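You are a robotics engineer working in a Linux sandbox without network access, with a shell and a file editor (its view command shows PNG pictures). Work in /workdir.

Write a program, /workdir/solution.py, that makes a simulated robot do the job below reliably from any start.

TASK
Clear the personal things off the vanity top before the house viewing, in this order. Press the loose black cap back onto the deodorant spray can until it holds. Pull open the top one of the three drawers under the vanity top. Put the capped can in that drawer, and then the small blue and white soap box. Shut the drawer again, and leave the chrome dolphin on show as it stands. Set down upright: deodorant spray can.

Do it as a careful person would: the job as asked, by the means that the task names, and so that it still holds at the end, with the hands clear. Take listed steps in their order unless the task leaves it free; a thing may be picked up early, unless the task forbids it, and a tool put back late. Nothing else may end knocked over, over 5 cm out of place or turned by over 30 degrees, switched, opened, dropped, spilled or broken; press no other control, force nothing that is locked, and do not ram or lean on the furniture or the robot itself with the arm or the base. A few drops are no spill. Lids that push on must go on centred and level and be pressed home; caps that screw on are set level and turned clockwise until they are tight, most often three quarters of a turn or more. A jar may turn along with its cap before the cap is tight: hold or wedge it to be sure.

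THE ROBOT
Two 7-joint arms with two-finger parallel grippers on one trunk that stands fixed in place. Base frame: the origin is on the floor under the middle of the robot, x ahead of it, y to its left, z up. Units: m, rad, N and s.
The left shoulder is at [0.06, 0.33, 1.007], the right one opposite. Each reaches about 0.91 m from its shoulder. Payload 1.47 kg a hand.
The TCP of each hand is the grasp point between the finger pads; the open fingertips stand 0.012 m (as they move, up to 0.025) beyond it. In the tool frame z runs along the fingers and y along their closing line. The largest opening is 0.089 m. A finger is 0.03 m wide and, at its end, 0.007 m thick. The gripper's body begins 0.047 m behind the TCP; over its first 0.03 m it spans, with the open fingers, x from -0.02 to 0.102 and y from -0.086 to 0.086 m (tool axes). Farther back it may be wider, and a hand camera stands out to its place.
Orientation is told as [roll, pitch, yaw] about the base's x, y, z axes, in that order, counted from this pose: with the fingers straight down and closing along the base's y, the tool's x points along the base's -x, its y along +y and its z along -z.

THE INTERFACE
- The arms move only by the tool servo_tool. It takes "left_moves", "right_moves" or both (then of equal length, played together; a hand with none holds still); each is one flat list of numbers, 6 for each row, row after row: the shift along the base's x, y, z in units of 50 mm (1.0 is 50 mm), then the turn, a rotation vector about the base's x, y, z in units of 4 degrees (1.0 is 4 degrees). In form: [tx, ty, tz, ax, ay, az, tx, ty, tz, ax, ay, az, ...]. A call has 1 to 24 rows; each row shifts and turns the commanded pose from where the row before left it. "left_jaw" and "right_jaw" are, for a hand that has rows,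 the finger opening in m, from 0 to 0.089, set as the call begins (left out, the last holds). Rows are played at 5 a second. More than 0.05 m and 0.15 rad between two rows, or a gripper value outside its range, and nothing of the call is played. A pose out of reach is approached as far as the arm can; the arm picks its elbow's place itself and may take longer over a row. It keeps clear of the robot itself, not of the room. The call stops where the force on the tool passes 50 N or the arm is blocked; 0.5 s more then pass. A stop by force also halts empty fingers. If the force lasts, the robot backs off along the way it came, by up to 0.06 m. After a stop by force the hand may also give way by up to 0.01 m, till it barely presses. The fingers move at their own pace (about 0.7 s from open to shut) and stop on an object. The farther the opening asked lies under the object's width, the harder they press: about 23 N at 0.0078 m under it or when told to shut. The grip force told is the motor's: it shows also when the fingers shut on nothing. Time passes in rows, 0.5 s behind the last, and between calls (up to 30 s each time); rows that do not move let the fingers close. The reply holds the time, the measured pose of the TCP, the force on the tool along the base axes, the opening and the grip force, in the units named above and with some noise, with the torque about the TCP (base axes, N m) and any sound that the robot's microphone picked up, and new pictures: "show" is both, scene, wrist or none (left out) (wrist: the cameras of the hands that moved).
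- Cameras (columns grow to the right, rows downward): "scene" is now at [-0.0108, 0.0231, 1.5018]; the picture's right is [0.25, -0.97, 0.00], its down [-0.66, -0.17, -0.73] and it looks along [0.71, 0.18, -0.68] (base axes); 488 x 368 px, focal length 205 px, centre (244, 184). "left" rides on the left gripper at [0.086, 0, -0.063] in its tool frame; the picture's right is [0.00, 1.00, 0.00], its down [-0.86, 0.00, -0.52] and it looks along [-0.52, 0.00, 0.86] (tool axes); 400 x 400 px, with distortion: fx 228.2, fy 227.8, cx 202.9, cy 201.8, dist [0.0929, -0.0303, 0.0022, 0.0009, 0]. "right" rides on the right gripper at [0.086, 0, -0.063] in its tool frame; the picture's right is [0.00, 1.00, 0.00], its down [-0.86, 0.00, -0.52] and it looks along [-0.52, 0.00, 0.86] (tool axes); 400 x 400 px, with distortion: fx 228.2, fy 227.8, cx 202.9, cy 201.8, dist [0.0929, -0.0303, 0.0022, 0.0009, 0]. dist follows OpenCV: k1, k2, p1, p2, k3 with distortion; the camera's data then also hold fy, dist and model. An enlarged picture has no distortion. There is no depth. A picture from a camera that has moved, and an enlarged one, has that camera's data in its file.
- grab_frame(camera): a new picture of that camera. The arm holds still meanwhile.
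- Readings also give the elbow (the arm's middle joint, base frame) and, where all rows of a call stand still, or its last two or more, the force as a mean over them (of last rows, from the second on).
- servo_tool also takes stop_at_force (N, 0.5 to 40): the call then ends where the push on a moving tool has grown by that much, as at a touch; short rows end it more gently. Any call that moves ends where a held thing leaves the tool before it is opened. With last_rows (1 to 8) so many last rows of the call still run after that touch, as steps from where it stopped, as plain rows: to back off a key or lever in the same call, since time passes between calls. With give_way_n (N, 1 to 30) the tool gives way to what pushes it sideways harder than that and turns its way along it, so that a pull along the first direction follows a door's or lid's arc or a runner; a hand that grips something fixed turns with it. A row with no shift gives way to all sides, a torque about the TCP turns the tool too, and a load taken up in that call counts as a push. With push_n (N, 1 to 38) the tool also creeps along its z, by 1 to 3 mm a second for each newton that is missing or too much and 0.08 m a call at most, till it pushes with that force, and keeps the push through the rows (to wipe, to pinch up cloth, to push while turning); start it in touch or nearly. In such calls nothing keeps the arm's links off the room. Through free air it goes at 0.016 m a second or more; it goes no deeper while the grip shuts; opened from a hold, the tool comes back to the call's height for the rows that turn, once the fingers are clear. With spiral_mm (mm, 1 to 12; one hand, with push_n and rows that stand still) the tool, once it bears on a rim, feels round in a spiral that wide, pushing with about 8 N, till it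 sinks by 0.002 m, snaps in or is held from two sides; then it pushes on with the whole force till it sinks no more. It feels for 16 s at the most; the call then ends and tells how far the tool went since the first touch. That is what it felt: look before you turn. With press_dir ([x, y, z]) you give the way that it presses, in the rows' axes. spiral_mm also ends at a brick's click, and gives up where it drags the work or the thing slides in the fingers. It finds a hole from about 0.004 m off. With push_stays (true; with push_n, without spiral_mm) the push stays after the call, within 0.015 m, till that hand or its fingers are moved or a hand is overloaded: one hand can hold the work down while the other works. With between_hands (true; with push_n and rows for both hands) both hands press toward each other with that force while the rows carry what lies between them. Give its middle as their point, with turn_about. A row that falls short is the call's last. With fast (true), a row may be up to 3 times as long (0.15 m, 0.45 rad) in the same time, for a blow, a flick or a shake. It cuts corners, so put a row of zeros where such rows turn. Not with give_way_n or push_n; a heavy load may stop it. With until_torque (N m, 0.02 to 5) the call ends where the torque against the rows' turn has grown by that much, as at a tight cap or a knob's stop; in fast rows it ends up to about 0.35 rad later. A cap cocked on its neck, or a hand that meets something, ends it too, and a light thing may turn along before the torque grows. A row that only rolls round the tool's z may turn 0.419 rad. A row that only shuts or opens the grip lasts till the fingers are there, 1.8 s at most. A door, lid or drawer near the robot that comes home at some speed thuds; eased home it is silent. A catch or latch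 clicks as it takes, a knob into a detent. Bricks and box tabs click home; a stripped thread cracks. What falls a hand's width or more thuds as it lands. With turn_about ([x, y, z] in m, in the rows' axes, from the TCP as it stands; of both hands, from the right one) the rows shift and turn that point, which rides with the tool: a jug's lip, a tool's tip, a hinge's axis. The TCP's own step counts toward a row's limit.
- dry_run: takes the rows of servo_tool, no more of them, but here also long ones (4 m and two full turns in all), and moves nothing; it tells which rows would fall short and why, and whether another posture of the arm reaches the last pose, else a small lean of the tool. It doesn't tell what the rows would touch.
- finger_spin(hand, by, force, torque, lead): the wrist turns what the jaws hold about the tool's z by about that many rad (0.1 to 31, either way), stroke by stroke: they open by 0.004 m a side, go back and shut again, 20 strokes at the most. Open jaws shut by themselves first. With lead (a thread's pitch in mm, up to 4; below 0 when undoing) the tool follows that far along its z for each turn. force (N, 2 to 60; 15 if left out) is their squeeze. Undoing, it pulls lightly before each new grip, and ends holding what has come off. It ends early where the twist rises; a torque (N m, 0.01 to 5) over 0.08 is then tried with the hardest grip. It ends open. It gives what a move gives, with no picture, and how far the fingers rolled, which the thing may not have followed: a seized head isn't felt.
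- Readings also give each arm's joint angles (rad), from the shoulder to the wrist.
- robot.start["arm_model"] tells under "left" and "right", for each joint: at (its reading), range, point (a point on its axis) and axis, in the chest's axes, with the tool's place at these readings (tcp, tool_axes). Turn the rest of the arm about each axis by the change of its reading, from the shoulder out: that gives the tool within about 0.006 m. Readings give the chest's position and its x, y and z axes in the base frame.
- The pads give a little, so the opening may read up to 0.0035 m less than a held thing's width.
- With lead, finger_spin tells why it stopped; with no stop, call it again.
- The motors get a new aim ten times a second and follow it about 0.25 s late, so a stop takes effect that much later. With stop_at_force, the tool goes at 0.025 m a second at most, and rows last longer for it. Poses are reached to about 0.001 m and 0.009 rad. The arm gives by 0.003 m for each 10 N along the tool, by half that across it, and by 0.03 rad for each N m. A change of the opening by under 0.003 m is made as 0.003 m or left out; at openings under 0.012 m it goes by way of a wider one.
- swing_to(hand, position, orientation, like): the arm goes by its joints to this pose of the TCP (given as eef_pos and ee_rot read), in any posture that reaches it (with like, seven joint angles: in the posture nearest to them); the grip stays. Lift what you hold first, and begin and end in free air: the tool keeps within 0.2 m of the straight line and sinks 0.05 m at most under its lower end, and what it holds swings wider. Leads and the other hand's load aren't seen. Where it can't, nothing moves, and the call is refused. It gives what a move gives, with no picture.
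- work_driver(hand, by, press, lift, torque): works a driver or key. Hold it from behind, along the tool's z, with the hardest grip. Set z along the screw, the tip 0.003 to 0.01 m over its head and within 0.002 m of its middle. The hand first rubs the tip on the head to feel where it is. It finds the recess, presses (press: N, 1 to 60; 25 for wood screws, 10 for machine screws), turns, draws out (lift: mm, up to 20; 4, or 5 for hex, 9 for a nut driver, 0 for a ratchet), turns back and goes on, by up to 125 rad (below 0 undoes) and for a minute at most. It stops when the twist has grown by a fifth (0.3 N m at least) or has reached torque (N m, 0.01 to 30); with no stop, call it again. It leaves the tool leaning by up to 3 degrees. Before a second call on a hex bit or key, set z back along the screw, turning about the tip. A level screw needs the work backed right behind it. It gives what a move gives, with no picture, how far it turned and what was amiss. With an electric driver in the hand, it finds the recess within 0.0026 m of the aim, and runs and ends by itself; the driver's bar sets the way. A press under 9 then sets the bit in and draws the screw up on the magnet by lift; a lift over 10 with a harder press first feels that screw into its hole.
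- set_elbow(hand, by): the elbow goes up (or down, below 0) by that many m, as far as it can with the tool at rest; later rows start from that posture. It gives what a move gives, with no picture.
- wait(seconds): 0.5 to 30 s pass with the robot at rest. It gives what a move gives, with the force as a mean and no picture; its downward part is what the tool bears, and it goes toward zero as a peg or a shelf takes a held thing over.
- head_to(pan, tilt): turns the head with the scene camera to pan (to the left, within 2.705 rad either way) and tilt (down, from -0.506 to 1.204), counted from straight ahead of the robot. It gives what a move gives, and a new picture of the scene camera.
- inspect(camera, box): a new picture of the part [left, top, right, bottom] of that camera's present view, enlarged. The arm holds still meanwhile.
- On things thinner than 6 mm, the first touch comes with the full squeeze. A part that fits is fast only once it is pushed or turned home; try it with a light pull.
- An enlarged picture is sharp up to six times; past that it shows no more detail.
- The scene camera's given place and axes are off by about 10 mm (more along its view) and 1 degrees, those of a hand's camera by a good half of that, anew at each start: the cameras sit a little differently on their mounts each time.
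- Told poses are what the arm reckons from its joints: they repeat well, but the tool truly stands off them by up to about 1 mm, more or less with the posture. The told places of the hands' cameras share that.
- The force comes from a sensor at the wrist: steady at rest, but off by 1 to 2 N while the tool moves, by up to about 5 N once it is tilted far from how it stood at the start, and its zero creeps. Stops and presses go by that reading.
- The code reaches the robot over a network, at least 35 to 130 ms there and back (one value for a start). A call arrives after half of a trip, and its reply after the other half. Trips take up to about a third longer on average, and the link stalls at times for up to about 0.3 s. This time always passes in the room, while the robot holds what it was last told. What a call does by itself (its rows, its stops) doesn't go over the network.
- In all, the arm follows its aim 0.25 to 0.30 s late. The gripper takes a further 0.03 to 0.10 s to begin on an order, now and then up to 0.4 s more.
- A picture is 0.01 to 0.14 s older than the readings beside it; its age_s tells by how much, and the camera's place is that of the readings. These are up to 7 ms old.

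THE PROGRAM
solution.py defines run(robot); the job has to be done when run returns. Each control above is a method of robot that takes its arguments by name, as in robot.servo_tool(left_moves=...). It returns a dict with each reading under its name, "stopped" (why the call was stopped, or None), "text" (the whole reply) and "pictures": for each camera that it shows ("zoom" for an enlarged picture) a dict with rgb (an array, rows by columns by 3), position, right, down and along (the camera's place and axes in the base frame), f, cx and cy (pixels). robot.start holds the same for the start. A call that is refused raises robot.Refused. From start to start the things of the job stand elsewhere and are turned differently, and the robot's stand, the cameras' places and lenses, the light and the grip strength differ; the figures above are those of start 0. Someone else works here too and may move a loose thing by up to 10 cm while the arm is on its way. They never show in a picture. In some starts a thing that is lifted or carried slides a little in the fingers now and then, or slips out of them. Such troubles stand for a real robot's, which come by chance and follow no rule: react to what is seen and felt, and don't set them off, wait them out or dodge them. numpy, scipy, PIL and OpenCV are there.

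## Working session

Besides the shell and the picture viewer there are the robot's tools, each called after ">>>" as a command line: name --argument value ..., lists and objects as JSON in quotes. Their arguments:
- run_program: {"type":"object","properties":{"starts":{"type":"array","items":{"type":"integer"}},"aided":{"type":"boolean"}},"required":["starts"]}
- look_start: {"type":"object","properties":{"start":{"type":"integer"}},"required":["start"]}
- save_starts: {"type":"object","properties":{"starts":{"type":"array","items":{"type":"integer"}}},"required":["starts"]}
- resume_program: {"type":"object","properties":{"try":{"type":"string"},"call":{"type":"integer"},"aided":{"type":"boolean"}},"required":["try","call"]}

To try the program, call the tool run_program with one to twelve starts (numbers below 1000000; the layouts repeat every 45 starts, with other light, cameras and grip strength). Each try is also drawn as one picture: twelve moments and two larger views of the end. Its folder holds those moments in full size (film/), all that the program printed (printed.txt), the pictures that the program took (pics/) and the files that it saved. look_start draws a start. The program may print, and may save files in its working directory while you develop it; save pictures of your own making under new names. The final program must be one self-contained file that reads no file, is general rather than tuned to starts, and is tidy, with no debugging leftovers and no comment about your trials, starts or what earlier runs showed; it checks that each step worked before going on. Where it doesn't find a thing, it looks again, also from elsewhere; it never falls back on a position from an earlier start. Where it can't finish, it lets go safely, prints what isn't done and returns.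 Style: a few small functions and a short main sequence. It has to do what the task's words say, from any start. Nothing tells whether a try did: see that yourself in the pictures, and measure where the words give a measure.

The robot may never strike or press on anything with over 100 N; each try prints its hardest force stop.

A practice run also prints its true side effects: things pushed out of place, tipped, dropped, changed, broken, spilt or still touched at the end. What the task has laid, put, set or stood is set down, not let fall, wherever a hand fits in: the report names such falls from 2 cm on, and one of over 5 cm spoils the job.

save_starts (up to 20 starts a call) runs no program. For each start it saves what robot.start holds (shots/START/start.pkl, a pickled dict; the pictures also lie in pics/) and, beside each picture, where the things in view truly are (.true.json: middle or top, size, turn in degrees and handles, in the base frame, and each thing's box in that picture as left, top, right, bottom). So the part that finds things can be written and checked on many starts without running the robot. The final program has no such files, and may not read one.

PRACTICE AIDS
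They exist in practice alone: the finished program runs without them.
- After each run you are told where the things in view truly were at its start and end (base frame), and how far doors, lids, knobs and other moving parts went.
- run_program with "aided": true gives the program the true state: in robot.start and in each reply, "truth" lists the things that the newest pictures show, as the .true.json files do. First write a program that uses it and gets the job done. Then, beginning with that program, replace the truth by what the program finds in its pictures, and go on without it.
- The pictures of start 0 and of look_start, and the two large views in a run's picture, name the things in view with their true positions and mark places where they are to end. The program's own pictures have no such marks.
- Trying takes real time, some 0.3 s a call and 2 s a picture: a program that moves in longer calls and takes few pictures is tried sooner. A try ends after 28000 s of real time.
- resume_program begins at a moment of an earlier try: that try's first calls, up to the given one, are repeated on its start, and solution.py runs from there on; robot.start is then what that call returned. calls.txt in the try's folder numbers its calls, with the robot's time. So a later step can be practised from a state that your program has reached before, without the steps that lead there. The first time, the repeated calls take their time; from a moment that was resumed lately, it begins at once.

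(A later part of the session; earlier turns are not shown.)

```bash
cd /workdir && ls && wc -l src/*.py && cat build.sh
```

```text
__pycache__
aided_main.py
build.sh
cal0.py
cal1.py
dev.py
devtail.py
dol.npy
dolcan.json
dolphins.json
dolposes.pkl
drop_tail.py
e1.py
e2.py
e3.py
ed.py
ev1.py
ev2.py
ev3.py
ev4.py
ev5.py
exp_tail.py
final.py
fing.py
geo.py
lib0.py
ml.py
mm.py
mont.py
p0.txt
p1.txt
pics
runs
shots
solution.py
src
src_old1
src_old2
src_old3
start0
stub_eyes.py
summ.py
t1.py
t10.py
t11.py
t12.py
t13.py
t2.py
t3.py
t4.py
t5.py
t6.py
t7.py
t8.py
t9.py
tjob.py
tly.py
tplan.py
truthroom.py
tsoap.py
v
van.pkl
  114 src/a_base.py
   88 src/b_arm.py
  137 src/c_room.py
  365 src/d_plan.py
   55 src/e_body.py
  126 src/f_eyes.py
  211 src/f_find.py
  166 src/f_see.py
  325 src/g_job.py
 1587 total
#!/bin/sh
# build.sh [dev]: concatenate the parts into solution.py
cd /workdir
python - "$1" <<'P'
import sys
parts='a_base b_arm c_room d_plan e_body f_see f_find f_eyes g_job'.split()
s='\n\n\n'.join(open(f'src/{p}.py').read().strip('\n') for p in parts)+'\n'
open('final.py','w').write(s)
open('solution.py','w').write(s+(open('devtail.py').read() if sys.argv[1] else ''))
P
```

```bash
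cd /workdir && cat src/a_base.py src/b_arm.py src/c_room.py
```

```text
"""Cap the deodorant can, then put it and the soap box away in the vanity's top drawer.

Poses are 4 x 4 matrices in the base frame. The vanity's frame has its origin on the floor
under the top knob, x into the vanity and y to the left along it.
"""
from collections import namedtuple
from contextlib import suppress
from copy import copy

import cv2
import numpy as np
from scipy.ndimage import map_coordinates
from scipy.optimize import least_squares
from scipy.spatial.transform import Rotation

HANDS = ("left", "right")
OPEN = 0.089

# Sizes of the furniture and of the things (m).
TOP_Z, FLOOR_Z, KNOB_Z = 0.85, 0.596, (0.68, 0.47, 0.26)
RADIUS, CAP_H, CAN_H, CAP_SEAT = 0.024, 0.043, 0.154, 0.123
SOAP = np.array([0.092, 0.062, 0.034])
DOLPHIN = np.array([0.139, 0.064, 0.136])


class Failed(Exception):
    """A step cannot be done."""


# ---------------------------------------------------------------- geometry

def shift(x=0.0, y=0.0, z=0.0):
    pose = np.eye(4)
    pose[:3, 3] = x, y, z
    return pose


def turn(x=0.0, y=0.0, z=0.0):
    pose = np.eye(4)
    pose[:3, :3] = cv2.Rodrigues(np.array([x, y, z], float))[0]
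    return pose


def apply(pose, points):
    """The point(s) in the frame of the pose(s)."""
    origin = pose[:3, 3] if pose.ndim == 2 else pose[:, None, :3, 3]
    return np.asarray(points) @ np.swapaxes(pose[..., :3, :3], -1, -2) + origin


def unit(v):
    return v / np.maximum(np.linalg.norm(v, axis=-1, keepdims=True), 1e-12)


def heading(v):
    return np.arctan2(v[1], v[0])


def gap(a, b):
    return np.linalg.norm(a[:3, 3] - b[:3, 3])


def difference(a, b):
    """Shift and rotation vector that lead from pose(s) a to pose(s) b."""
    rotation = b[..., :3, :3] @ np.swapaxes(a[..., :3, :3], -1, -2)
    return b[..., :3, 3] - a[..., :3, 3], Rotation.from_matrix(rotation).as_rotvec()


def blend(first, last, part):
    """The poses that lie this part of the way from the first ones to the last ones."""
    offset, rotation = difference(first, last)
    poses = first.copy()
    poses[:, :3, :3] = Rotation.from_rotvec(part * rotation).as_matrix() @ first[:, :3, :3]
    poses[:, :3, 3] += part * offset
    return poses


def grid(*axes):
    return np.stack(np.meshgrid(*axes, indexing="ij"), -1).reshape(-1, len(axes))


def around(point, span, step):
    steps = np.arange(-span, span + 1e-6, step)
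    return point + grid(steps, steps, [0])


def spins(angles):
    poses = np.tile(np.eye(4), (len(angles), 1, 1))
    poses[:, :3, :3] = Rotation.from_rotvec(np.outer(angles, (0, 0, 1))).as_matrix()
    return poses


def spread_over(places, poses):
    """Each of the poses, shifted to each of the places."""
    poses = np.tile(poses, (len(places), 1, 1, 1))
    poses[..., :3, 3] += places[:, None]
    return poses.reshape(-1, 4, 4)


DOWN = turn(y=np.pi)
TURNS = spins(np.arange(24) * np.pi / 12)


def aim(point, azimuth, tilt, roll=0.0):
    """Tool pose whose fingers lean from straight down toward azimuth; camera ahead at roll 0."""
    return shift(*point) @ turn(z=azimuth) @ turn(y=-tilt) @ turn(z=np.pi + roll) @ DOWN


def at_height(poses, z):
    """The pose(s), raised to z where they are lower."""
    poses = poses.copy()
    poses[..., 2, 3] = np.maximum(poses[..., 2, 3], z)
    return poses


# ---------------------------------------------------------------- arm model

def hand_spheres(jaw):
    """Spheres [x, y, z, radius] in the tool frame that fill the hand at this opening."""
    y, reach = jaw / 2, 0.013 * np.sqrt(max(0.0, 1 - (jaw / OPEN) ** 2))
    side = [(0.008, y + 0.004, reach, 0.007), (-0.008, y + 0.004, reach, 0.007),
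            (0.006, y + 0.005, reach - 0.018, 0.009), (-0.006, y + 0.005, reach - 0.018, 0.009),
            (0, y + 0.012, reach - 0.036, 0.012), (0, y + 0.028, reach - 0.052, 0.014),
            (0, y / 2 + 0.034, -0.072, 0.014), (0, 0.024, -0.074, 0.027), (0, 0.02, -0.1, 0.034)]
    middle = [(0, 0, -0.074, 0.027), (0, 0, -0.13, 0.04), (0, 0, -0.165, 0.041),
              (0, 0, -0.205, 0.045), (0, 0, -0.245, 0.05),
              (0.088, 0, -0.076, 0.022), (0.058, 0, -0.105, 0.012), (-0.043, 0, -0.108, 0.025)]
    return np.array(side + [(a, -b, c, r) for a, b, c, r in side] + middle)


class Arm:
    """Kinematics of one arm, for many postures at once."""

    def __init__(self, start, hand):
        model, chest = start["arm_model"][hand], np.array(start["chest axes"]).T
        self.rest, self.limits = np.array(model["at"]), np.array(model["range"])
        self.points = np.array(model["point"]) @ chest.T + start["chest position"]
        self.axes = unit(np.array(model["axis"]) @ chest.T)
        self.tool = shift(*(chest @ model["tcp"] + start["chest position"]))
        self.tool[:3, :3] = Rotation.from_matrix(chest @ np.array(model["tool_axes"]).T).as_matrix()
        self.twists = np.zeros((7, 4, 4))
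        self.twists[:, :3, :3] = np.cross(np.eye(3), self.axes[:, None])
        self.twists[:, :3, 3] = np.cross(self.points, self.axes)
        self.shoulder, self.sign = self.points[0], np.sign(self.axes[0, 2])
        _, _, upper, elbow, wrist, _, _ = self.points
        along = self.axes[4] * np.sign(self.axes[4] @ (wrist - elbow))
        side = -self.axes[5]
        self.spheres = [(1, (upper + self.shoulder) / 2, 0.08), (2, upper, 0.06), (3, elbow, 0.095),
                        (3, wrist - 0.32 * along, 0.065), (3, wrist - 0.24 * along, 0.055),
                        (4, wrist - 0.17 * along, 0.052), (4, wrist - 0.15 * along + 0.05 * side, 0.05),
                        (4, wrist - 0.11 * along + 0.08 * side, 0.042),
                        (4, wrist - 0.06 * along + 0.085 * side, 0.04),
                        (4, wrist + 0.075 * side, 0.05), (5, wrist, 0.058)]

    def links(self, q):
        """How each link has moved from rest, and the tool's pose."""
        moves, total = [], np.eye(4)
        for twist, angle in zip(self.twists, (q - self.rest).T[:, :, None, None]):
            total = total @ (np.eye(4) + np.sin(angle) * twist + (1 - np.cos(angle)) * (twist @ twist))
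            moves.append(total)
        return np.stack(moves, 1), total @ self.tool

    def solve(self, q, goal, rounds):
        """Least joint motion toward the goal poses, as the servo does it. Returns q and its miss."""
        for left in range(rounds, -1, -1):
            moves, tool = self.links(q)
            offset, rotation = difference(tool, goal)
            error = np.hstack([offset, 0.3 * rotation])
            if left:
                axes = np.einsum("nkij,kj->nki", moves[..., :3, :3], self.axes)
                points = np.einsum("nkij,kj->nki", moves[..., :3, :3], self.points) + moves[..., :3, 3]
                jac = np.concatenate([np.cross(axes, tool[:, None, :3, 3] - points), 0.3 * axes], 2)
                square = jac.transpose(0, 2, 1) @ jac + 1e-4 * np.eye(6)
                step = (jac @ np.linalg.solve(square, error[..., None]))[..., 0]
                q = q + step * np.minimum(1, 0.4 / (np.abs(step).max(1, keepdims=True) + 1e-9))
        return q, np.linalg.norm(error, axis=1)

    def posture(self, goal, swivel=0.0):
        """Elbow-up postures for the goal poses."""
        wrist = goal[:, :3, 3] - 0.25 * goal[:, :3, 2] - self.shoulder
        q = np.tile([0, 0.3, 0, 1.7, 0, 0.8, 0], (len(goal), 1))
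        q[:, 0] = self.sign * np.arctan2(wrist[:, 1], wrist[:, 0]) - 0.7 * swivel
        q[:, 2] = swivel
        moves, tool = self.links(q)
        roll = (difference(tool, goal)[1] * (moves[:, 6, :3, :3] @ self.axes[6])).sum(1)
        q[:, 6] += roll
        q, miss = self.solve(q, goal, 18)
        q[:, ::2] = (q[:, ::2] + np.pi) % (2 * np.pi) - np.pi
        return q, miss

    def body(self, q, jaw, load=None):
        """Centres and radii of the spheres that fill the arm, the hand and its load."""
        moves, tool = self.links(q)
        local = np.broadcast_to(hand_spheres(jaw), (len(q),) + hand_spheres(jaw).shape)
        if load is not None:
            local = np.concatenate([local, load], 1)
        arm = np.stack([moves[:, k, :3, :3] @ p + moves[:, k, :3, 3] for k, p, _ in self.spheres], 1)
        hand = local[..., :3] @ tool[:, :3, :3].transpose(0, 2, 1) + tool[:, None, :3, 3]
        hand[:, len(hand_spheres(jaw)):, 2] += 0.008  # a load may rest on something
        radii = np.concatenate([[r for _, _, r in self.spheres], local[0, :, 3]])
        return np.concatenate([arm, hand], 1), radii


# ---------------------------------------------------------------- what is in the way

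FURNITURE = [  # x, y and z ranges in the vanity's frame
    ((0.0, 0.6), (-1.2, 1.2), (0.78, TOP_Z)),       # top
    ((0.015, 0.6), (0.19, 1.2), (0.0, 0.78)),       # cabinet left of, right of and under the drawer
    ((0.015, 0.6), (-1.2, -0.19), (0.0, 0.78)),
    ((0.0, 0.6), (-0.19, 0.19), (0.0, 0.56)),
    ((0.425, 0.6), (-1.2, 1.2), (TOP_Z, 2.0)),      # mirror wall
    ((-1.0, 0.0), (-1.2, -0.54), (0.0, 0.87)),      # side wing, its taps and its wall
    ((-0.5, 0.0), (-1.2, -0.85), (TOP_Z, 1.04)),
    ((-1.5, 0.6), (-1.2, -1.0), (TOP_Z, 2.0)),
    ((0.04, 0.45), (0.28, 0.83), (TOP_Z, 0.87)),    # basin and its taps
    ((0.27, 0.45), (0.42, 0.68), (TOP_Z, 1.02)),
    ((0.2, 0.45), (-1.0, -0.75), (TOP_Z, 1.3)),     # vase and its flowers
    ((0.05, 0.45), (-1.0, -0.6), (1.3, 2.0)),
    ((-0.45, 0.6), (0.93, 1.4), (0.0, 1.1)),        # chest at the left end
]
DRAWER = [  # the same for the shut drawer: floor, sides, front wall and front panel
    ((0.03, 0.39), (-0.19, 0.19), (0.565, FLOOR_Z)),
    ((0.03, 0.39), (0.177, 0.195), (0.565, 0.705)),
    ((0.03, 0.39), (-0.195, -0.177), (0.565, 0.705)),
    ((0.028, 0.058), (-0.215, 0.215), (0.565, 0.705)),
    ((0.021, 0.041), (-0.215, 0.215), (0.715, 0.78)),
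]
PLATE = ((-0.2, 0.162), (-0.462, 0.462), (0.68, 0.74))
TRUNK = [PLATE, ((-0.13, -0.05), (-0.04, 0.04), (0.74, 1.5)), ((-0.15, 0.06), (-0.1, 0.1), (1.42, 1.6))]
SIZES = {"cap": (2 * RADIUS, 2 * RADIUS, CAP_H), "can": (2 * RADIUS, 2 * RADIUS, CAN_H),
         "capped can": (2 * RADIUS, 2 * RADIUS, CAP_SEAT + CAP_H), "soap box": SOAP, "dolphin": DOLPHIN}
ROUND = ("cap", "can", "capped can")

Solid = namedtuple("Solid", "pose half rounding")  # a box whose edges along its z are rounded


def solid(frame, ranges, rounding=0.0):
    low, high = np.array(ranges, float).T
    return Solid(frame @ shift(*(low + high) / 2), (high - low) / 2 - (rounding, rounding, 0), rounding)


def thing_solid(name, pose, margin=0.0):
    """A thing's pose has its origin in the middle of its foot."""
    x, y, z = SIZES[name]
    rounding = {"soap box": 0.004, "dolphin": 0.02}.get(name, RADIUS) + margin
    x, y = x / 2 + margin, y / 2 + margin
    return solid(pose, ((-x, x), (-y, y), (-margin, z + margin)), rounding)


def distance(points, body):
    out = np.maximum(np.abs((points - body.pose[:3, 3]) @ body.pose[:3, :3]) - body.half, 0)
    flat = np.maximum(np.hypot(out[..., 0], out[..., 1]) - body.rounding, 0)
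    return np.hypot(flat, out[..., 2])


def upright(pose):
    return pose[2, 2] > 0.95


def lying(pose):
    return bool(abs(pose[2, 2]) < 0.7)


def middle(name, pose):
    return pose[..., :3, 3] + pose[..., :3, 2] * SIZES[name][2] / 2


def height(name, pose):
    return np.abs(pose[2, :3]) @ SIZES[name]


def summit(name, pose):
    return middle(name, pose) + (0, 0, height(name, pose) / 2)


def foot(name, pose):
    return middle(name, pose) - (0, 0, height(name, pose) / 2)


def resting(name, pose):
    """A thing that is turned as in the pose and rests on the level at the origin."""
    return shift(*-foot(name, pose)) @ pose


def in_drawer(pose):
    return bool(pose[2, 3] < TOP_Z - 0.05)


class Room:
    """What is known so far: the vanity's pose, how far the drawer is out, and the loose things."""

    def __init__(self):
        self.vanity, self.out = None, 0.0
        self.things, self.brushes = {}, []

    def drawer(self):
        return self.vanity @ shift(-self.out)

    def knob(self):
        return self.drawer() @ shift(z=KNOB_Z[0])

    def ahead(self):
        return heading(self.vanity[:3, 0])

    def note(self, name, pose):
        """Remember where a thing is, and forget the others that it rules out."""
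        for other in ("can", "cap") if name == "capped can" else ("capped can",) if name == "can" else ():
            self.things.pop(other, None)
        self.things[name] = pose

    def pulled(self, first, last):
        """How far a move from one pose to another has drawn the drawer out."""
        return (first - last)[:3, 3] @ self.vanity[:3, 0]

    def slide_to(self, out):
        """Move the drawer, and with it the things inside."""
        along = shift(*(self.out - out) * self.vanity[:3, 0])
        self.things = {name: along @ pose if in_drawer(pose) else pose for name, pose in self.things.items()}
        self.out = out

    def walls(self):
        return [solid(self.drawer(), ranges) for ranges in DRAWER[1:]]

    def loose(self, skip=()):
        return [brush._replace(pose=self.drawer() @ brush.pose) for brush in self.brushes] + [
            thing_solid(name, pose, 0.01 if name == "dolphin" else 0.003)
            for name, pose in self.things.items() if name not in skip]

    def solids(self, skip=()):
        drawer = [] if "drawer" in skip else [solid(self.drawer(), ranges) for ranges in DRAWER]
        return [solid(self.vanity, ranges) for ranges in FURNITURE] + drawer + self.loose(skip)

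    def travel(self):
        """How far the drawer can come out before its front nears the robot's own plate."""
        front = apply(self.vanity, [(0.021, y, 0.71) for y in np.linspace(-0.215, 0.215, 44)])
        plate = solid(np.eye(4), PLATE)
        return next((out for out in np.arange(0.275, 0.1, -0.005)
                     if distance(front - out * self.vanity[:3, 0], plate).min() > 0.008), 0.1)
```

```bash
cd /workdir && cat src/d_plan.py
```

```text
# ---------------------------------------------------------------- planning

FREE_Z = 1.12                                    # the tool swings freely above this height
LOOK_BACK = 0.13                                 # first look at a thing from this far behind its grip
TILTS = np.array([-0.9, -0.6, -0.3, 0.0, 0.25, 0.5, 0.7, 0.9, 1.1, 1.3])
JAW = {"cap": 0.064, "can": 0.062, "capped can": 0.062, "soap box": 0.078}  # just clear of the thing
FOLDED = [-0.2, 0.0, 1.75, 0.0, 1.52]            # joints 2 to 6 with the hand close above the shoulder
FINGERTIP = shift(0.015, 0, -0.025)              # from the lower corner of the shut fingers to the TCP

Plan = namedtuple("Plan", "cost hand posture poses")


def cheapest(plans):
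    return min((plan for plan in plans if plan and np.isfinite(plan.cost)), key=lambda plan: plan.cost,
               default=None)


class Planner:
    """Tries out straight tool paths on the arm model; an infinite cost means it can't be done."""

    def __init__(self, arms, room):
        self.arms, self.room = arms, room
        self.snags = {hand: [] for hand in HANDS}  # postures in which an arm met something unforeseen

    def crowding(self, hand, centres, radii, skip, own=0):
        """Grows as spheres come within 3 cm of anything. The first `own` ones may touch the trunk."""
        trunk = [solid(np.eye(4), ranges) for ranges in TRUNK]
        for name, arm in self.arms.items():
            top = 1.08 if name == hand else 1.4
            trunk.append(solid(shift(*arm.shoulder[:2]), ((-0.1, 0.1), (-0.1, 0.1), (0.8, top)), 0.1))
        room = [(distance(centres, body) - radii).min(1) for body in self.room.solids(skip)]
        room = np.array(room + [(distance(centres[:, own:], body) - radii[own:]).min(1) for body in trunk])
        return np.where(room.min(0) < 0.002, np.inf, (np.maximum(1 - room / 0.03, 0) ** 2).sum(0))

    def strain(self, hand, q, jaw, load=None, skip=()):
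        """Cost of postures: things close by, joints near their ends, a stretched elbow and known snags."""
        arm = self.arms[hand]
        low = np.maximum(arm.limits[:, 0], (-9, -1.3, -9, 0.55, -9, -1.2, -9))
        high = np.minimum(arm.limits[:, 1], (9, 1.75, 9, 2.8, 9, 2.3, 9))
        spare = np.minimum(q - low, high - q)
        cost = (np.maximum(1 - spare / 0.4, 0) ** 2).sum(1) + 0.03 * (q[:, 4] ** 2 + q[:, 5] ** 2 / 4)
        cost += sum(4 * np.maximum(1 - np.abs(q - snag).max(1) / 0.4, 0) for snag in self.snags[hand])
        cost[spare.min(1) < 0.05] = np.inf
        return cost + self.crowding(hand, *arm.body(q, jaw, load), skip, own=4)

    def stand(self, hand, poses, jaw, load=None, skip=()):
        """The best posture for each tool pose, and its cost."""
        arm, local = self.arms[hand], hand_spheres(jaw)
        centres = apply(poses, local[:, :3])
        near = np.flatnonzero(np.linalg.norm(self.wrists(hand, poses), axis=1) < 0.72)
        near = near[np.isfinite(self.crowding(hand, centres[near], local[:, 3], skip))] if len(near) else near
        best, costs = np.zeros((len(poses), 7)), np.full(len(poses), np.inf)
        for swivel in (0.0, 0.7, -0.7) if len(near) else ():
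            q, miss = arm.posture(poses[near], swivel)
            cost = self.strain(hand, q, jaw, None if load is None else load[near], skip) + 0.2 * abs(swivel)
            better = (miss < 0.001) & (cost < costs[near])
            best[near[better]], costs[near[better]] = q[better], cost[better]
        return best, costs

    def trace(self, hand, q, costs, way, jaw, load=None, skip=()):
        """Follow straight lines through the way's poses. Returns the last postures and worst costs."""
        arm, q, costs = self.arms[hand], q.copy(), costs.copy()
        for goal in way:
            live = np.flatnonzero(np.isfinite(costs))
            if not len(live):
                break
            first = arm.links(q[live])[1]
            offset, rotation = difference(first, goal[live])
            steps = int(1 + max(np.linalg.norm(offset, axis=1).max() / 0.02,
                                np.linalg.norm(rotation, axis=1).max() / 0.12))
            for part in np.arange(1, steps + 1) / steps:
                moved, miss = arm.solve(q[live], blend(first, goal[live], part), 2)
                cost = self.strain(hand, moved, jaw, None if load is None else load[live], skip)
                cost[(miss > 0.002) | (np.abs(moved - q[live]).max(1) > 0.3)] = np.inf
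                q[live], costs[live] = moved, np.maximum(costs[live], cost)
                live, first = live[np.isfinite(cost)], first[np.isfinite(cost)]
                if not len(live):
                    break
        return q, costs

    def approach(self, hand, poses, back, jaw, skip=()):
        """Postures at the poses and high above `back`, and the cost of coming down from there."""
        q, costs = self.stand(hand, poses, jaw, skip=skip)
        high, costs = self.trace(hand, q, costs, [back], jaw, skip=skip)
        high, costs = self.trace(hand, high, costs, [self.overhead(hand, back)], OPEN if skip else jaw)
        return q, high, costs

    def overhead(self, hand, poses):
        """The poses, raised to where the arm swings freely and drawn in as far as its reach requires."""
        poses = at_height(poses, FREE_Z)
        x, y, z = self.wrists(hand, poses).T
        excess = np.maximum(1 - np.sqrt(np.maximum(0.64 ** 2 - z ** 2, 0.1)) / np.hypot(x, y), 0)
        poses[:, :2, 3] -= np.transpose([x * excess, y * excess])
        return poses

    def wrists(self, hand, poses):
        """Where the wrist is, from the shoulder, at these tool poses."""
        return poses[:, :3, 3] - 0.247 * poses[:, :3, 2] - self.arms[hand].shoulder

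    def route(self, hand, first, last):
        """Postures to swing through: the direct way where it is clear, else round with the arm folded."""
        arm = self.arms[hand]
        crowding = self.crowding(hand, *arm.body(np.linspace(first, last, 40), OPEN), (), own=4)
        if crowding.max() <= crowding[[0, -1]].max() + 0.05:
            return [last]
        return [np.r_[first[0], FOLDED, first[6]], np.r_[last[0], FOLDED, last[6]], last]

    def view(self, point, back, azimuth, tilt, hands=HANDS):
        """A pose that points the hand at a place from this far back, about from the given direction."""
        swerves = np.array([(a, t) for a in np.arange(-1.2, 1.3, 0.2) for t in np.arange(-0.2, 0.5, 0.1)])
        poses = np.array([aim(point, azimuth + a, tilt + t) @ shift(z=-back) for a, t in swerves])
        plans = []
        for hand in hands:
            _, high, costs = self.approach(hand, poses, poses, OPEN)
            costs += swerves ** 2 @ (2, 8)
            k = np.argmin(costs)
            plans.append(Plan(costs[k], hand, high[k], dict(back=poses[k])))
        return cheapest(plans)

    def carry(self, name, goals, goal_costs, onto=None):
        """The cheapest way for one hand to take a thing and set it down at one of the goal poses."""
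        holds, kinds, picks = grips(name, self.room.things[name])
        loads = np.array([load_spheres(name, hold) for hold in holds])
        return cheapest(self.carry_with(hand, name, holds, loads, kinds, picks, goals, goal_costs, onto)
                        for hand in HANDS)

    def carry_with(self, hand, name, holds, loads, kinds, picks, goals, goal_costs, onto):
        jaw, skip = JAW[name], (name, onto)
        backs = picks @ shift(z=-LOOK_BACK)
        q_pick, q_high, pick_costs = self.approach(hand, picks, backs, jaw, (name,))
        pick_costs += 0.6 * (lean(picks) - 0.4) ** 2
        usable = np.unique(kinds[np.isfinite(pick_costs)])
        if not len(usable):
            return None
        place_kinds = np.repeat(usable, len(goals))
        places = (goals[None] @ holds[usable, None]).reshape(-1, 4, 4)
        q_place, place_costs = self.stand(hand, places, jaw, loads[place_kinds], skip)
        leaves = places if in_drawer(goals[0]) else places @ shift(z=-0.07)
        _, place_costs = self.trace(hand, q_place, place_costs, [leaves, at_height(leaves, 1.0)], jaw, skip=skip)
        place_costs += np.tile(goal_costs, len(usable)) + np.where(bool(onto) & (lean(places) < -0.35), np.inf, 0)
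        i, j = np.nonzero((kinds[:, None] == place_kinds) & np.isfinite(pick_costs[:, None] + place_costs))
        costs = pick_costs[i] + place_costs[j] + 0.1 * np.abs(q_pick[i] - q_place[j]).sum(1)
        order = np.argsort(costs)[:600]
        for chunk in np.array_split(order, len(order) // 100 + 1) if len(order) else ():
            a, b = i[chunk], j[chunk]
            up, load = shift(z=0.035) @ picks[a], loads[kinds[a]]
            for level in self.levels(name, goals[0], onto):
                over = shift(z=max(level - foot(name, goals[0])[2], 0.035)) @ places[b]
                way = self.way_out(name, goals[0], up, over[:, 2, 3]) + [stand_off(over) if onto else over]
                q, cost = self.trace(hand, q_pick[a], np.zeros(len(a)), [up], jaw, skip=(name,))
                q, cost = self.trace(hand, q, cost, way + [over], jaw, load, (name,))
                q, cost = self.trace(hand, q, cost, [places[b]], jaw, load, skip)
                q, cost = self.trace(hand, q, cost, [leaves[b], at_height(leaves[b], FREE_Z)], jaw, skip=skip)
                k = np.argmin(cost + costs[chunk])
                if np.isfinite(cost[k]):
                    poses = dict(back=backs[a[k]], pick=picks[a[k]], way=np.array(way)[:, k], over=over[k],
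                                 place=places[b[k]], leave=leaves[b[k]],
                                 goal=places[b[k]] @ np.linalg.inv(holds[kinds[a[k]]]))
                    return Plan(cost[k] + costs[chunk[k]] + 2 * (level - TOP_Z), hand, q_high[a[k]], poses)
        return None

    def levels(self, name, goal, onto):
        """Heights at which to carry a thing's foot, lowest first."""
        inside = [FLOOR_Z + 0.05] if in_drawer(goal) and in_drawer(self.room.things[name]) else []
        return [TOP_Z + 0.18] if onto else inside + [TOP_Z + 0.035, TOP_Z + 0.08, TOP_Z + 0.2]

    def way_out(self, name, goal, up, z):
        """Tool poses that raise a thing to z, clear of the overhang and never over the bare floor."""
        room, pose = self.room, self.room.things[name]
        x, y, _ = apply(np.linalg.inv(room.vanity), middle(name, pose))
        if in_drawer(pose):
            aside = (0.029 - room.out / 2 - x, np.clip(y, -0.09, 0.09) - y)
        else:
            aside = np.multiply((min(0.07 - x, 0), np.clip(y, -0.13, 0.13) - y), in_drawer(goal) and abs(y) > 0.2)
        aside = shift(*room.vanity[:3, :2] @ aside)
        return [aside @ up if in_drawer(pose) else at_height(up, z), aside @ at_height(up, z)]

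    def awkwardness(self, name, poses):
        """Roughly what it costs to take a box from above at each of the poses; a round thing is alike from all sides."""
        if name in ROUND:
            return 0.0
        holds, _, picks = grips(name, self.room.things[name])
        picks = (poses[None] @ holds[np.abs(lean(picks) - 0.3) < 0.45, None]).reshape(-1, 4, 4)
        costs = [self.stand(hand, picks, JAW[name], skip=(name,))[1].reshape(-1, len(poses)) for hand in HANDS]
        return np.minimum(np.min(costs, (0, 1)), 4)

    def set_aside(self, name, stance):
        """The cheapest way to carry a thing to a place on the top from which it is easily taken again."""
        goals, costs = handy_spots(self.room, name, stance, self.arms)
        return self.carry(name, goals, costs + self.awkwardness(name, goals))

    def drag(self, name, offsets, offset_costs):
        """The cheapest way to lay a fingertip on top of a thing and draw it along by one of the offsets."""
        pose = self.room.things[name]
        rolls = name in ROUND and lying(pose)
        offset_costs = offset_costs + self.awkwardness(name, spread_over(offsets, pose[None]))
        tips = [FINGERTIP] + rolls * [FINGERTIP @ turn(z=np.pi)] + rolls * [
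            shift(0.007, 0, -0.025) @ turn(z=way * np.pi / 2) for way in (1, -1)]
        point = summit(name, pose) - rolls * rolled(pose, offsets[np.argmin(offset_costs)]) / 4
        touches = np.array([aim(point, heading(way), tilt) @ tip
                            for way in TURNS[:, :3, 0] for tilt in (0.5, 0.8, 1.0, 1.15, 1.3) for tip in tips])
        backs = shift(z=0.03) @ touches @ shift(z=-0.08)
        plans = []
        for hand in HANDS:
            q, high, costs = self.approach(hand, touches, backs, 0.0, (name,))
            for k in np.argsort(costs)[:4]:
                ends = spread_over(offsets, touches[k, None])
                load = None if rolls else np.array([load_spheres(name, np.linalg.inv(pose) @ touches[k])] * len(ends))
                leaves = shift(z=0.03) @ ends @ shift(z=-0.08 * in_drawer(pose))
                stroke = self.trace(hand, q[[k] * len(ends)], costs[[k] * len(ends)], [ends], 0.0, load, (name,))
                _, cost = self.trace(hand, *stroke, [leaves, at_height(leaves, FREE_Z)], 0.0, skip=(name,))
                m = np.argmin(cost + offset_costs)
                plans.append(Plan(cost[m] + offset_costs[m], hand, high[k],
                                  dict(back=backs[k], touch=touches[k], end=ends[m], leave=leaves[m])))
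        return cheapest(plans)

    def slide(self, target):
        """The grip, on the knob or on the rim of its front, that takes the drawer nearest to the target."""
        knob = [turn(x=roll) @ aim((-0.004, 0, 0), np.pi, tilt)
                for roll in np.arange(-1.2, 1.3, 0.2) for tilt in (-0.6, -0.75, -0.95)]
        rim = [aim((0.031, y, 0.088), azimuth, tilt) for y in (-0.1, -0.05, 0, 0.05, 0.1)
               for azimuth in (np.pi / 2, -np.pi / 2) for tilt in (-0.4, 0, 0.4)]
        return cheapest(self.slide_with(hand, np.array(holds), aside, target)
                        for hand in HANDS for holds, aside in ((knob, -0.012), (rim, 0.0)))

    def slide_with(self, hand, holds, aside, target):
        room, was = self.room, self.room.out
        away = shift(aside) @ holds @ shift(z=-0.045)
        grip, back = room.knob() @ holds, room.knob() @ away
        q, high, costs = self.approach(hand, grip, back, 0.06)
        stages = []
        for out in np.linspace(was, target, int(2 + abs(target - was) / 0.02))[1:]:
            room.slide_to(out)
            q, costs = self.trace(hand, q, costs, [room.knob() @ holds], 0.04, skip=("drawer",))
            stages.append((out, q, costs))
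        plan = None
        for out, q, costs in reversed(stages):
            room.slide_to(out)
            leave = room.knob() @ away
            costs = self.trace(hand, q, costs, [leave, at_height(leave, FREE_Z)], 0.06)[1]
            k = np.argmin(costs)
            if np.isfinite(costs[k]):
                plan = Plan(costs[k] + 100 * abs(target - out), hand, high[k],
                            dict(back=back[k], grip=grip[k], end=room.knob() @ holds[k], leave=leave[k]))
                break
        room.slide_to(was)
        return plan


def lean(tools):
    """How far the fingers lean from straight down; positive with the camera on top."""
    return np.arctan2(tools[..., 2, 0], -tools[..., 2, 2])


def stand_off(tools):
    """The poses, drawn back level so that the camera sees past a held cap what lay under it."""
    back = unit(tools[..., :3, 0] * (1, 1, 0)) * (0.05 + 0.055 * np.maximum(lean(tools), 0))[..., None]
    tools = tools.copy()
    tools[..., :3, 3] -= back
    return tools


def round_holds(name, pose):
    """Tool poses relative to a round thing: near its top if it stands, anywhere along it if it lies."""
    if lying(pose):
        heights = SIZES[name][2] / 2 + np.array([0] if name == "cap" else [-0.05, 0, 0.03, 0.055])
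        holds = np.array([aim((0, 0, z), 0, tilt, roll) @ shift(z=-0.012)
                          for z in heights for tilt in np.arange(0.6, 2.5, 0.15) for roll in (0, np.pi)])
        palm = hand_spheres(JAW[name])[hand_spheres(JAW[name])[:, 2] < -0.05]
        spare = distance(apply(holds, palm[:, :3]), thing_solid(name, np.eye(4))) - palm[:, 3]
        return holds[spare.min(1) > 0.004]
    point = summit(name, pose) - (0, 0, {"cap": 0.01, "capped can": 0.03, "can": 0.047}[name])
    holds = [aim(point, heading(pose[:3, 0]), abs(tilt), np.pi * (tilt < 0)) for tilt in TILTS]
    return np.linalg.inv(pose) @ np.array(holds)


def grips(name, pose):
    """Tool poses relative to the thing, and for each way to take it the number of one and its pose."""
    if name in ROUND:
        holds = round_holds(name, pose)
        picks = (pose @ TURNS)[None] @ holds[:, None]
        return holds, np.repeat(np.arange(len(holds)), len(TURNS)), picks.reshape(-1, 4, 4)
    point = foot(name, pose) + (0, 0, max(height(name, pose) / 2, 0.029))
    level = [k for k in range(3) if abs(pose[2, k]) < 0.7]
    long = max(level, key=lambda k: SIZES[name][k])
    picks = np.array([aim(point, heading(way * pose[:3, long]), tilt) for way in (1, -1) for tilt in TILTS])
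    return np.linalg.inv(pose) @ picks, np.arange(len(picks)), picks


def load_spheres(name, hold):
    """Spheres in the tool frame that fill a held thing."""
    x, y, z = SIZES[name]
    if name == "soap box":
        spheres = [(a * (x / 2 - 0.01), b * (y / 2 - 0.01), z / 2, 0.013) for a in (-1, 0, 1) for b in (-1, 1)]
    else:
        spheres = [(0, 0, h, RADIUS + 0.001) for h in np.linspace(0.022, z - 0.021, 5)]
    spheres = np.array(spheres)
    return np.column_stack([apply(np.linalg.inv(hold), spheres[:, :3]), spheres[:, 3]])


def next_stances(name, pose):
    """How to set a thing down, best first: the soap box as it lies, a round thing upright or else on its side."""
    if name == "soap box":
        return [resting(name, turn(z=-heading(pose[:3, int(abs(pose[2, 0]) > 0.7)])) @ pose)]
    return [np.eye(4)] * bool(pose[2, 2] > -0.7) + [resting(name, turn(y=np.pi / 2))] * (not upright(pose))


def clearance(name, poses, others):
    """How far a thing at each of the poses stays from the other solids."""
    spheres = load_spheres(name, np.eye(4))
    gaps = [(distance(apply(poses, spheres[:, :3]), body) - spheres[:, 3]).min(1) for body in others]
    return np.min([np.ones(len(poses))] + gaps, 0)


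def free_spots(name, stance, feet, others):
    """Poses at the feet, turned all ways, that stay clear of the other solids, and by how far."""
    goals = (np.array(feet)[:, None] @ TURNS @ stance).reshape(-1, 4, 4)
    spare = clearance(name, goals, others)
    return goals[spare > 0.006], spare[spare > 0.006]


def drawer_spots(room, name):
    """Poses on the drawer's floor or, for the soap box, on what lies there; the costs keep a gap for the soap."""
    others = room.walls() + room.loose((name,))
    feet = [room.drawer() @ shift(x, y, FLOOR_Z) for x in np.arange(0.1, max(room.out - 0.03, 0.121), 0.02)
            for y in np.arange(-0.135, 0.14, 0.03)]
    raised = [shift(z=0.03) @ pose for pose in feet] * (name == "soap box")
    stance = next_stances(name, room.things[name])[0]
    goals, spare = free_spots(name, stance, feet + raised, others)
    costs = np.maximum(1 - spare / 0.03, 0) ** 2 + 5 * (goals[:, 2, 3] - stance[2, 3] > FLOOR_Z + 0.01)
    if name != "soap box" and not in_drawer(room.things.get("soap box", room.vanity @ shift(z=TOP_Z))):
        gaps, widths = free_spots("soap box", np.eye(4), feet, others)
        for widest in gaps[np.argsort(widths)[-1:]]:
            costs += 25 * np.maximum(0.2 - np.linalg.norm(goals[:, :3, 3] - widest[:3, 3], axis=1), 0)
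    return goals, costs


def handy_spots(room, name, stance, arms):
    """Free poses on the front of the top, and costs that favour those near a shoulder."""
    xs = (0.11, 0.15) if lying(stance) else (0.06, 0.12)
    feet = [room.vanity @ shift(x, y, TOP_Z) for x in xs for y in np.arange(-0.36, 0.2, 0.06)]
    goals, spare = free_spots(name, stance, feet, room.loose((name,)))
    reach = np.min([np.linalg.norm(goals[:, :2, 3] - arm.shoulder[:2], axis=1) for arm in arms.values()], 0)
    far = np.linalg.norm(goals[:, :3, 3] - room.knob()[:3, 3], axis=1)
    rolls_off = np.abs(goals[:, :3, 2] @ room.vanity[:3, 1]) * (name in ROUND)
    costs = 3 * np.maximum(1 - spare / 0.08, 0) ** 2 + 20 * np.maximum(reach - 0.55, 0) + 2 * far + 3 * rolls_off
    return goals, costs - costs.min()


def rolled(pose, offsets):
    """The part of the offset(s) that runs across a lying round thing."""
    return offsets - np.multiply.outer(offsets @ pose[:3, 2], pose[:3, 2])


def strokes(room, name, arms):
    """Offsets by which to draw a thing to a handier place, and their costs; short ones for what rolls."""
    pose = room.things[name]
    if name == "soap box" or not lying(pose):
        goals, costs = handy_spots(room, name, resting(name, pose), arms)
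        return middle(name, goals[::6]) - middle(name, pose), costs[::6]
    offsets = 0.04 * TURNS[:, :3, 0]
    ends = spread_over(offsets - rolled(pose, offsets) / 2, pose[None])
    spare = clearance(name, ends, room.walls() * in_drawer(pose) + room.loose((name,)))
    depth = middle(name, np.linalg.inv(room.vanity) @ ends)[:, 0] - (-0.1 if in_drawer(pose) else 0.12)
    return offsets, 200 * np.maximum(0.03 - spare, 0) + 80 * np.abs(depth)
```

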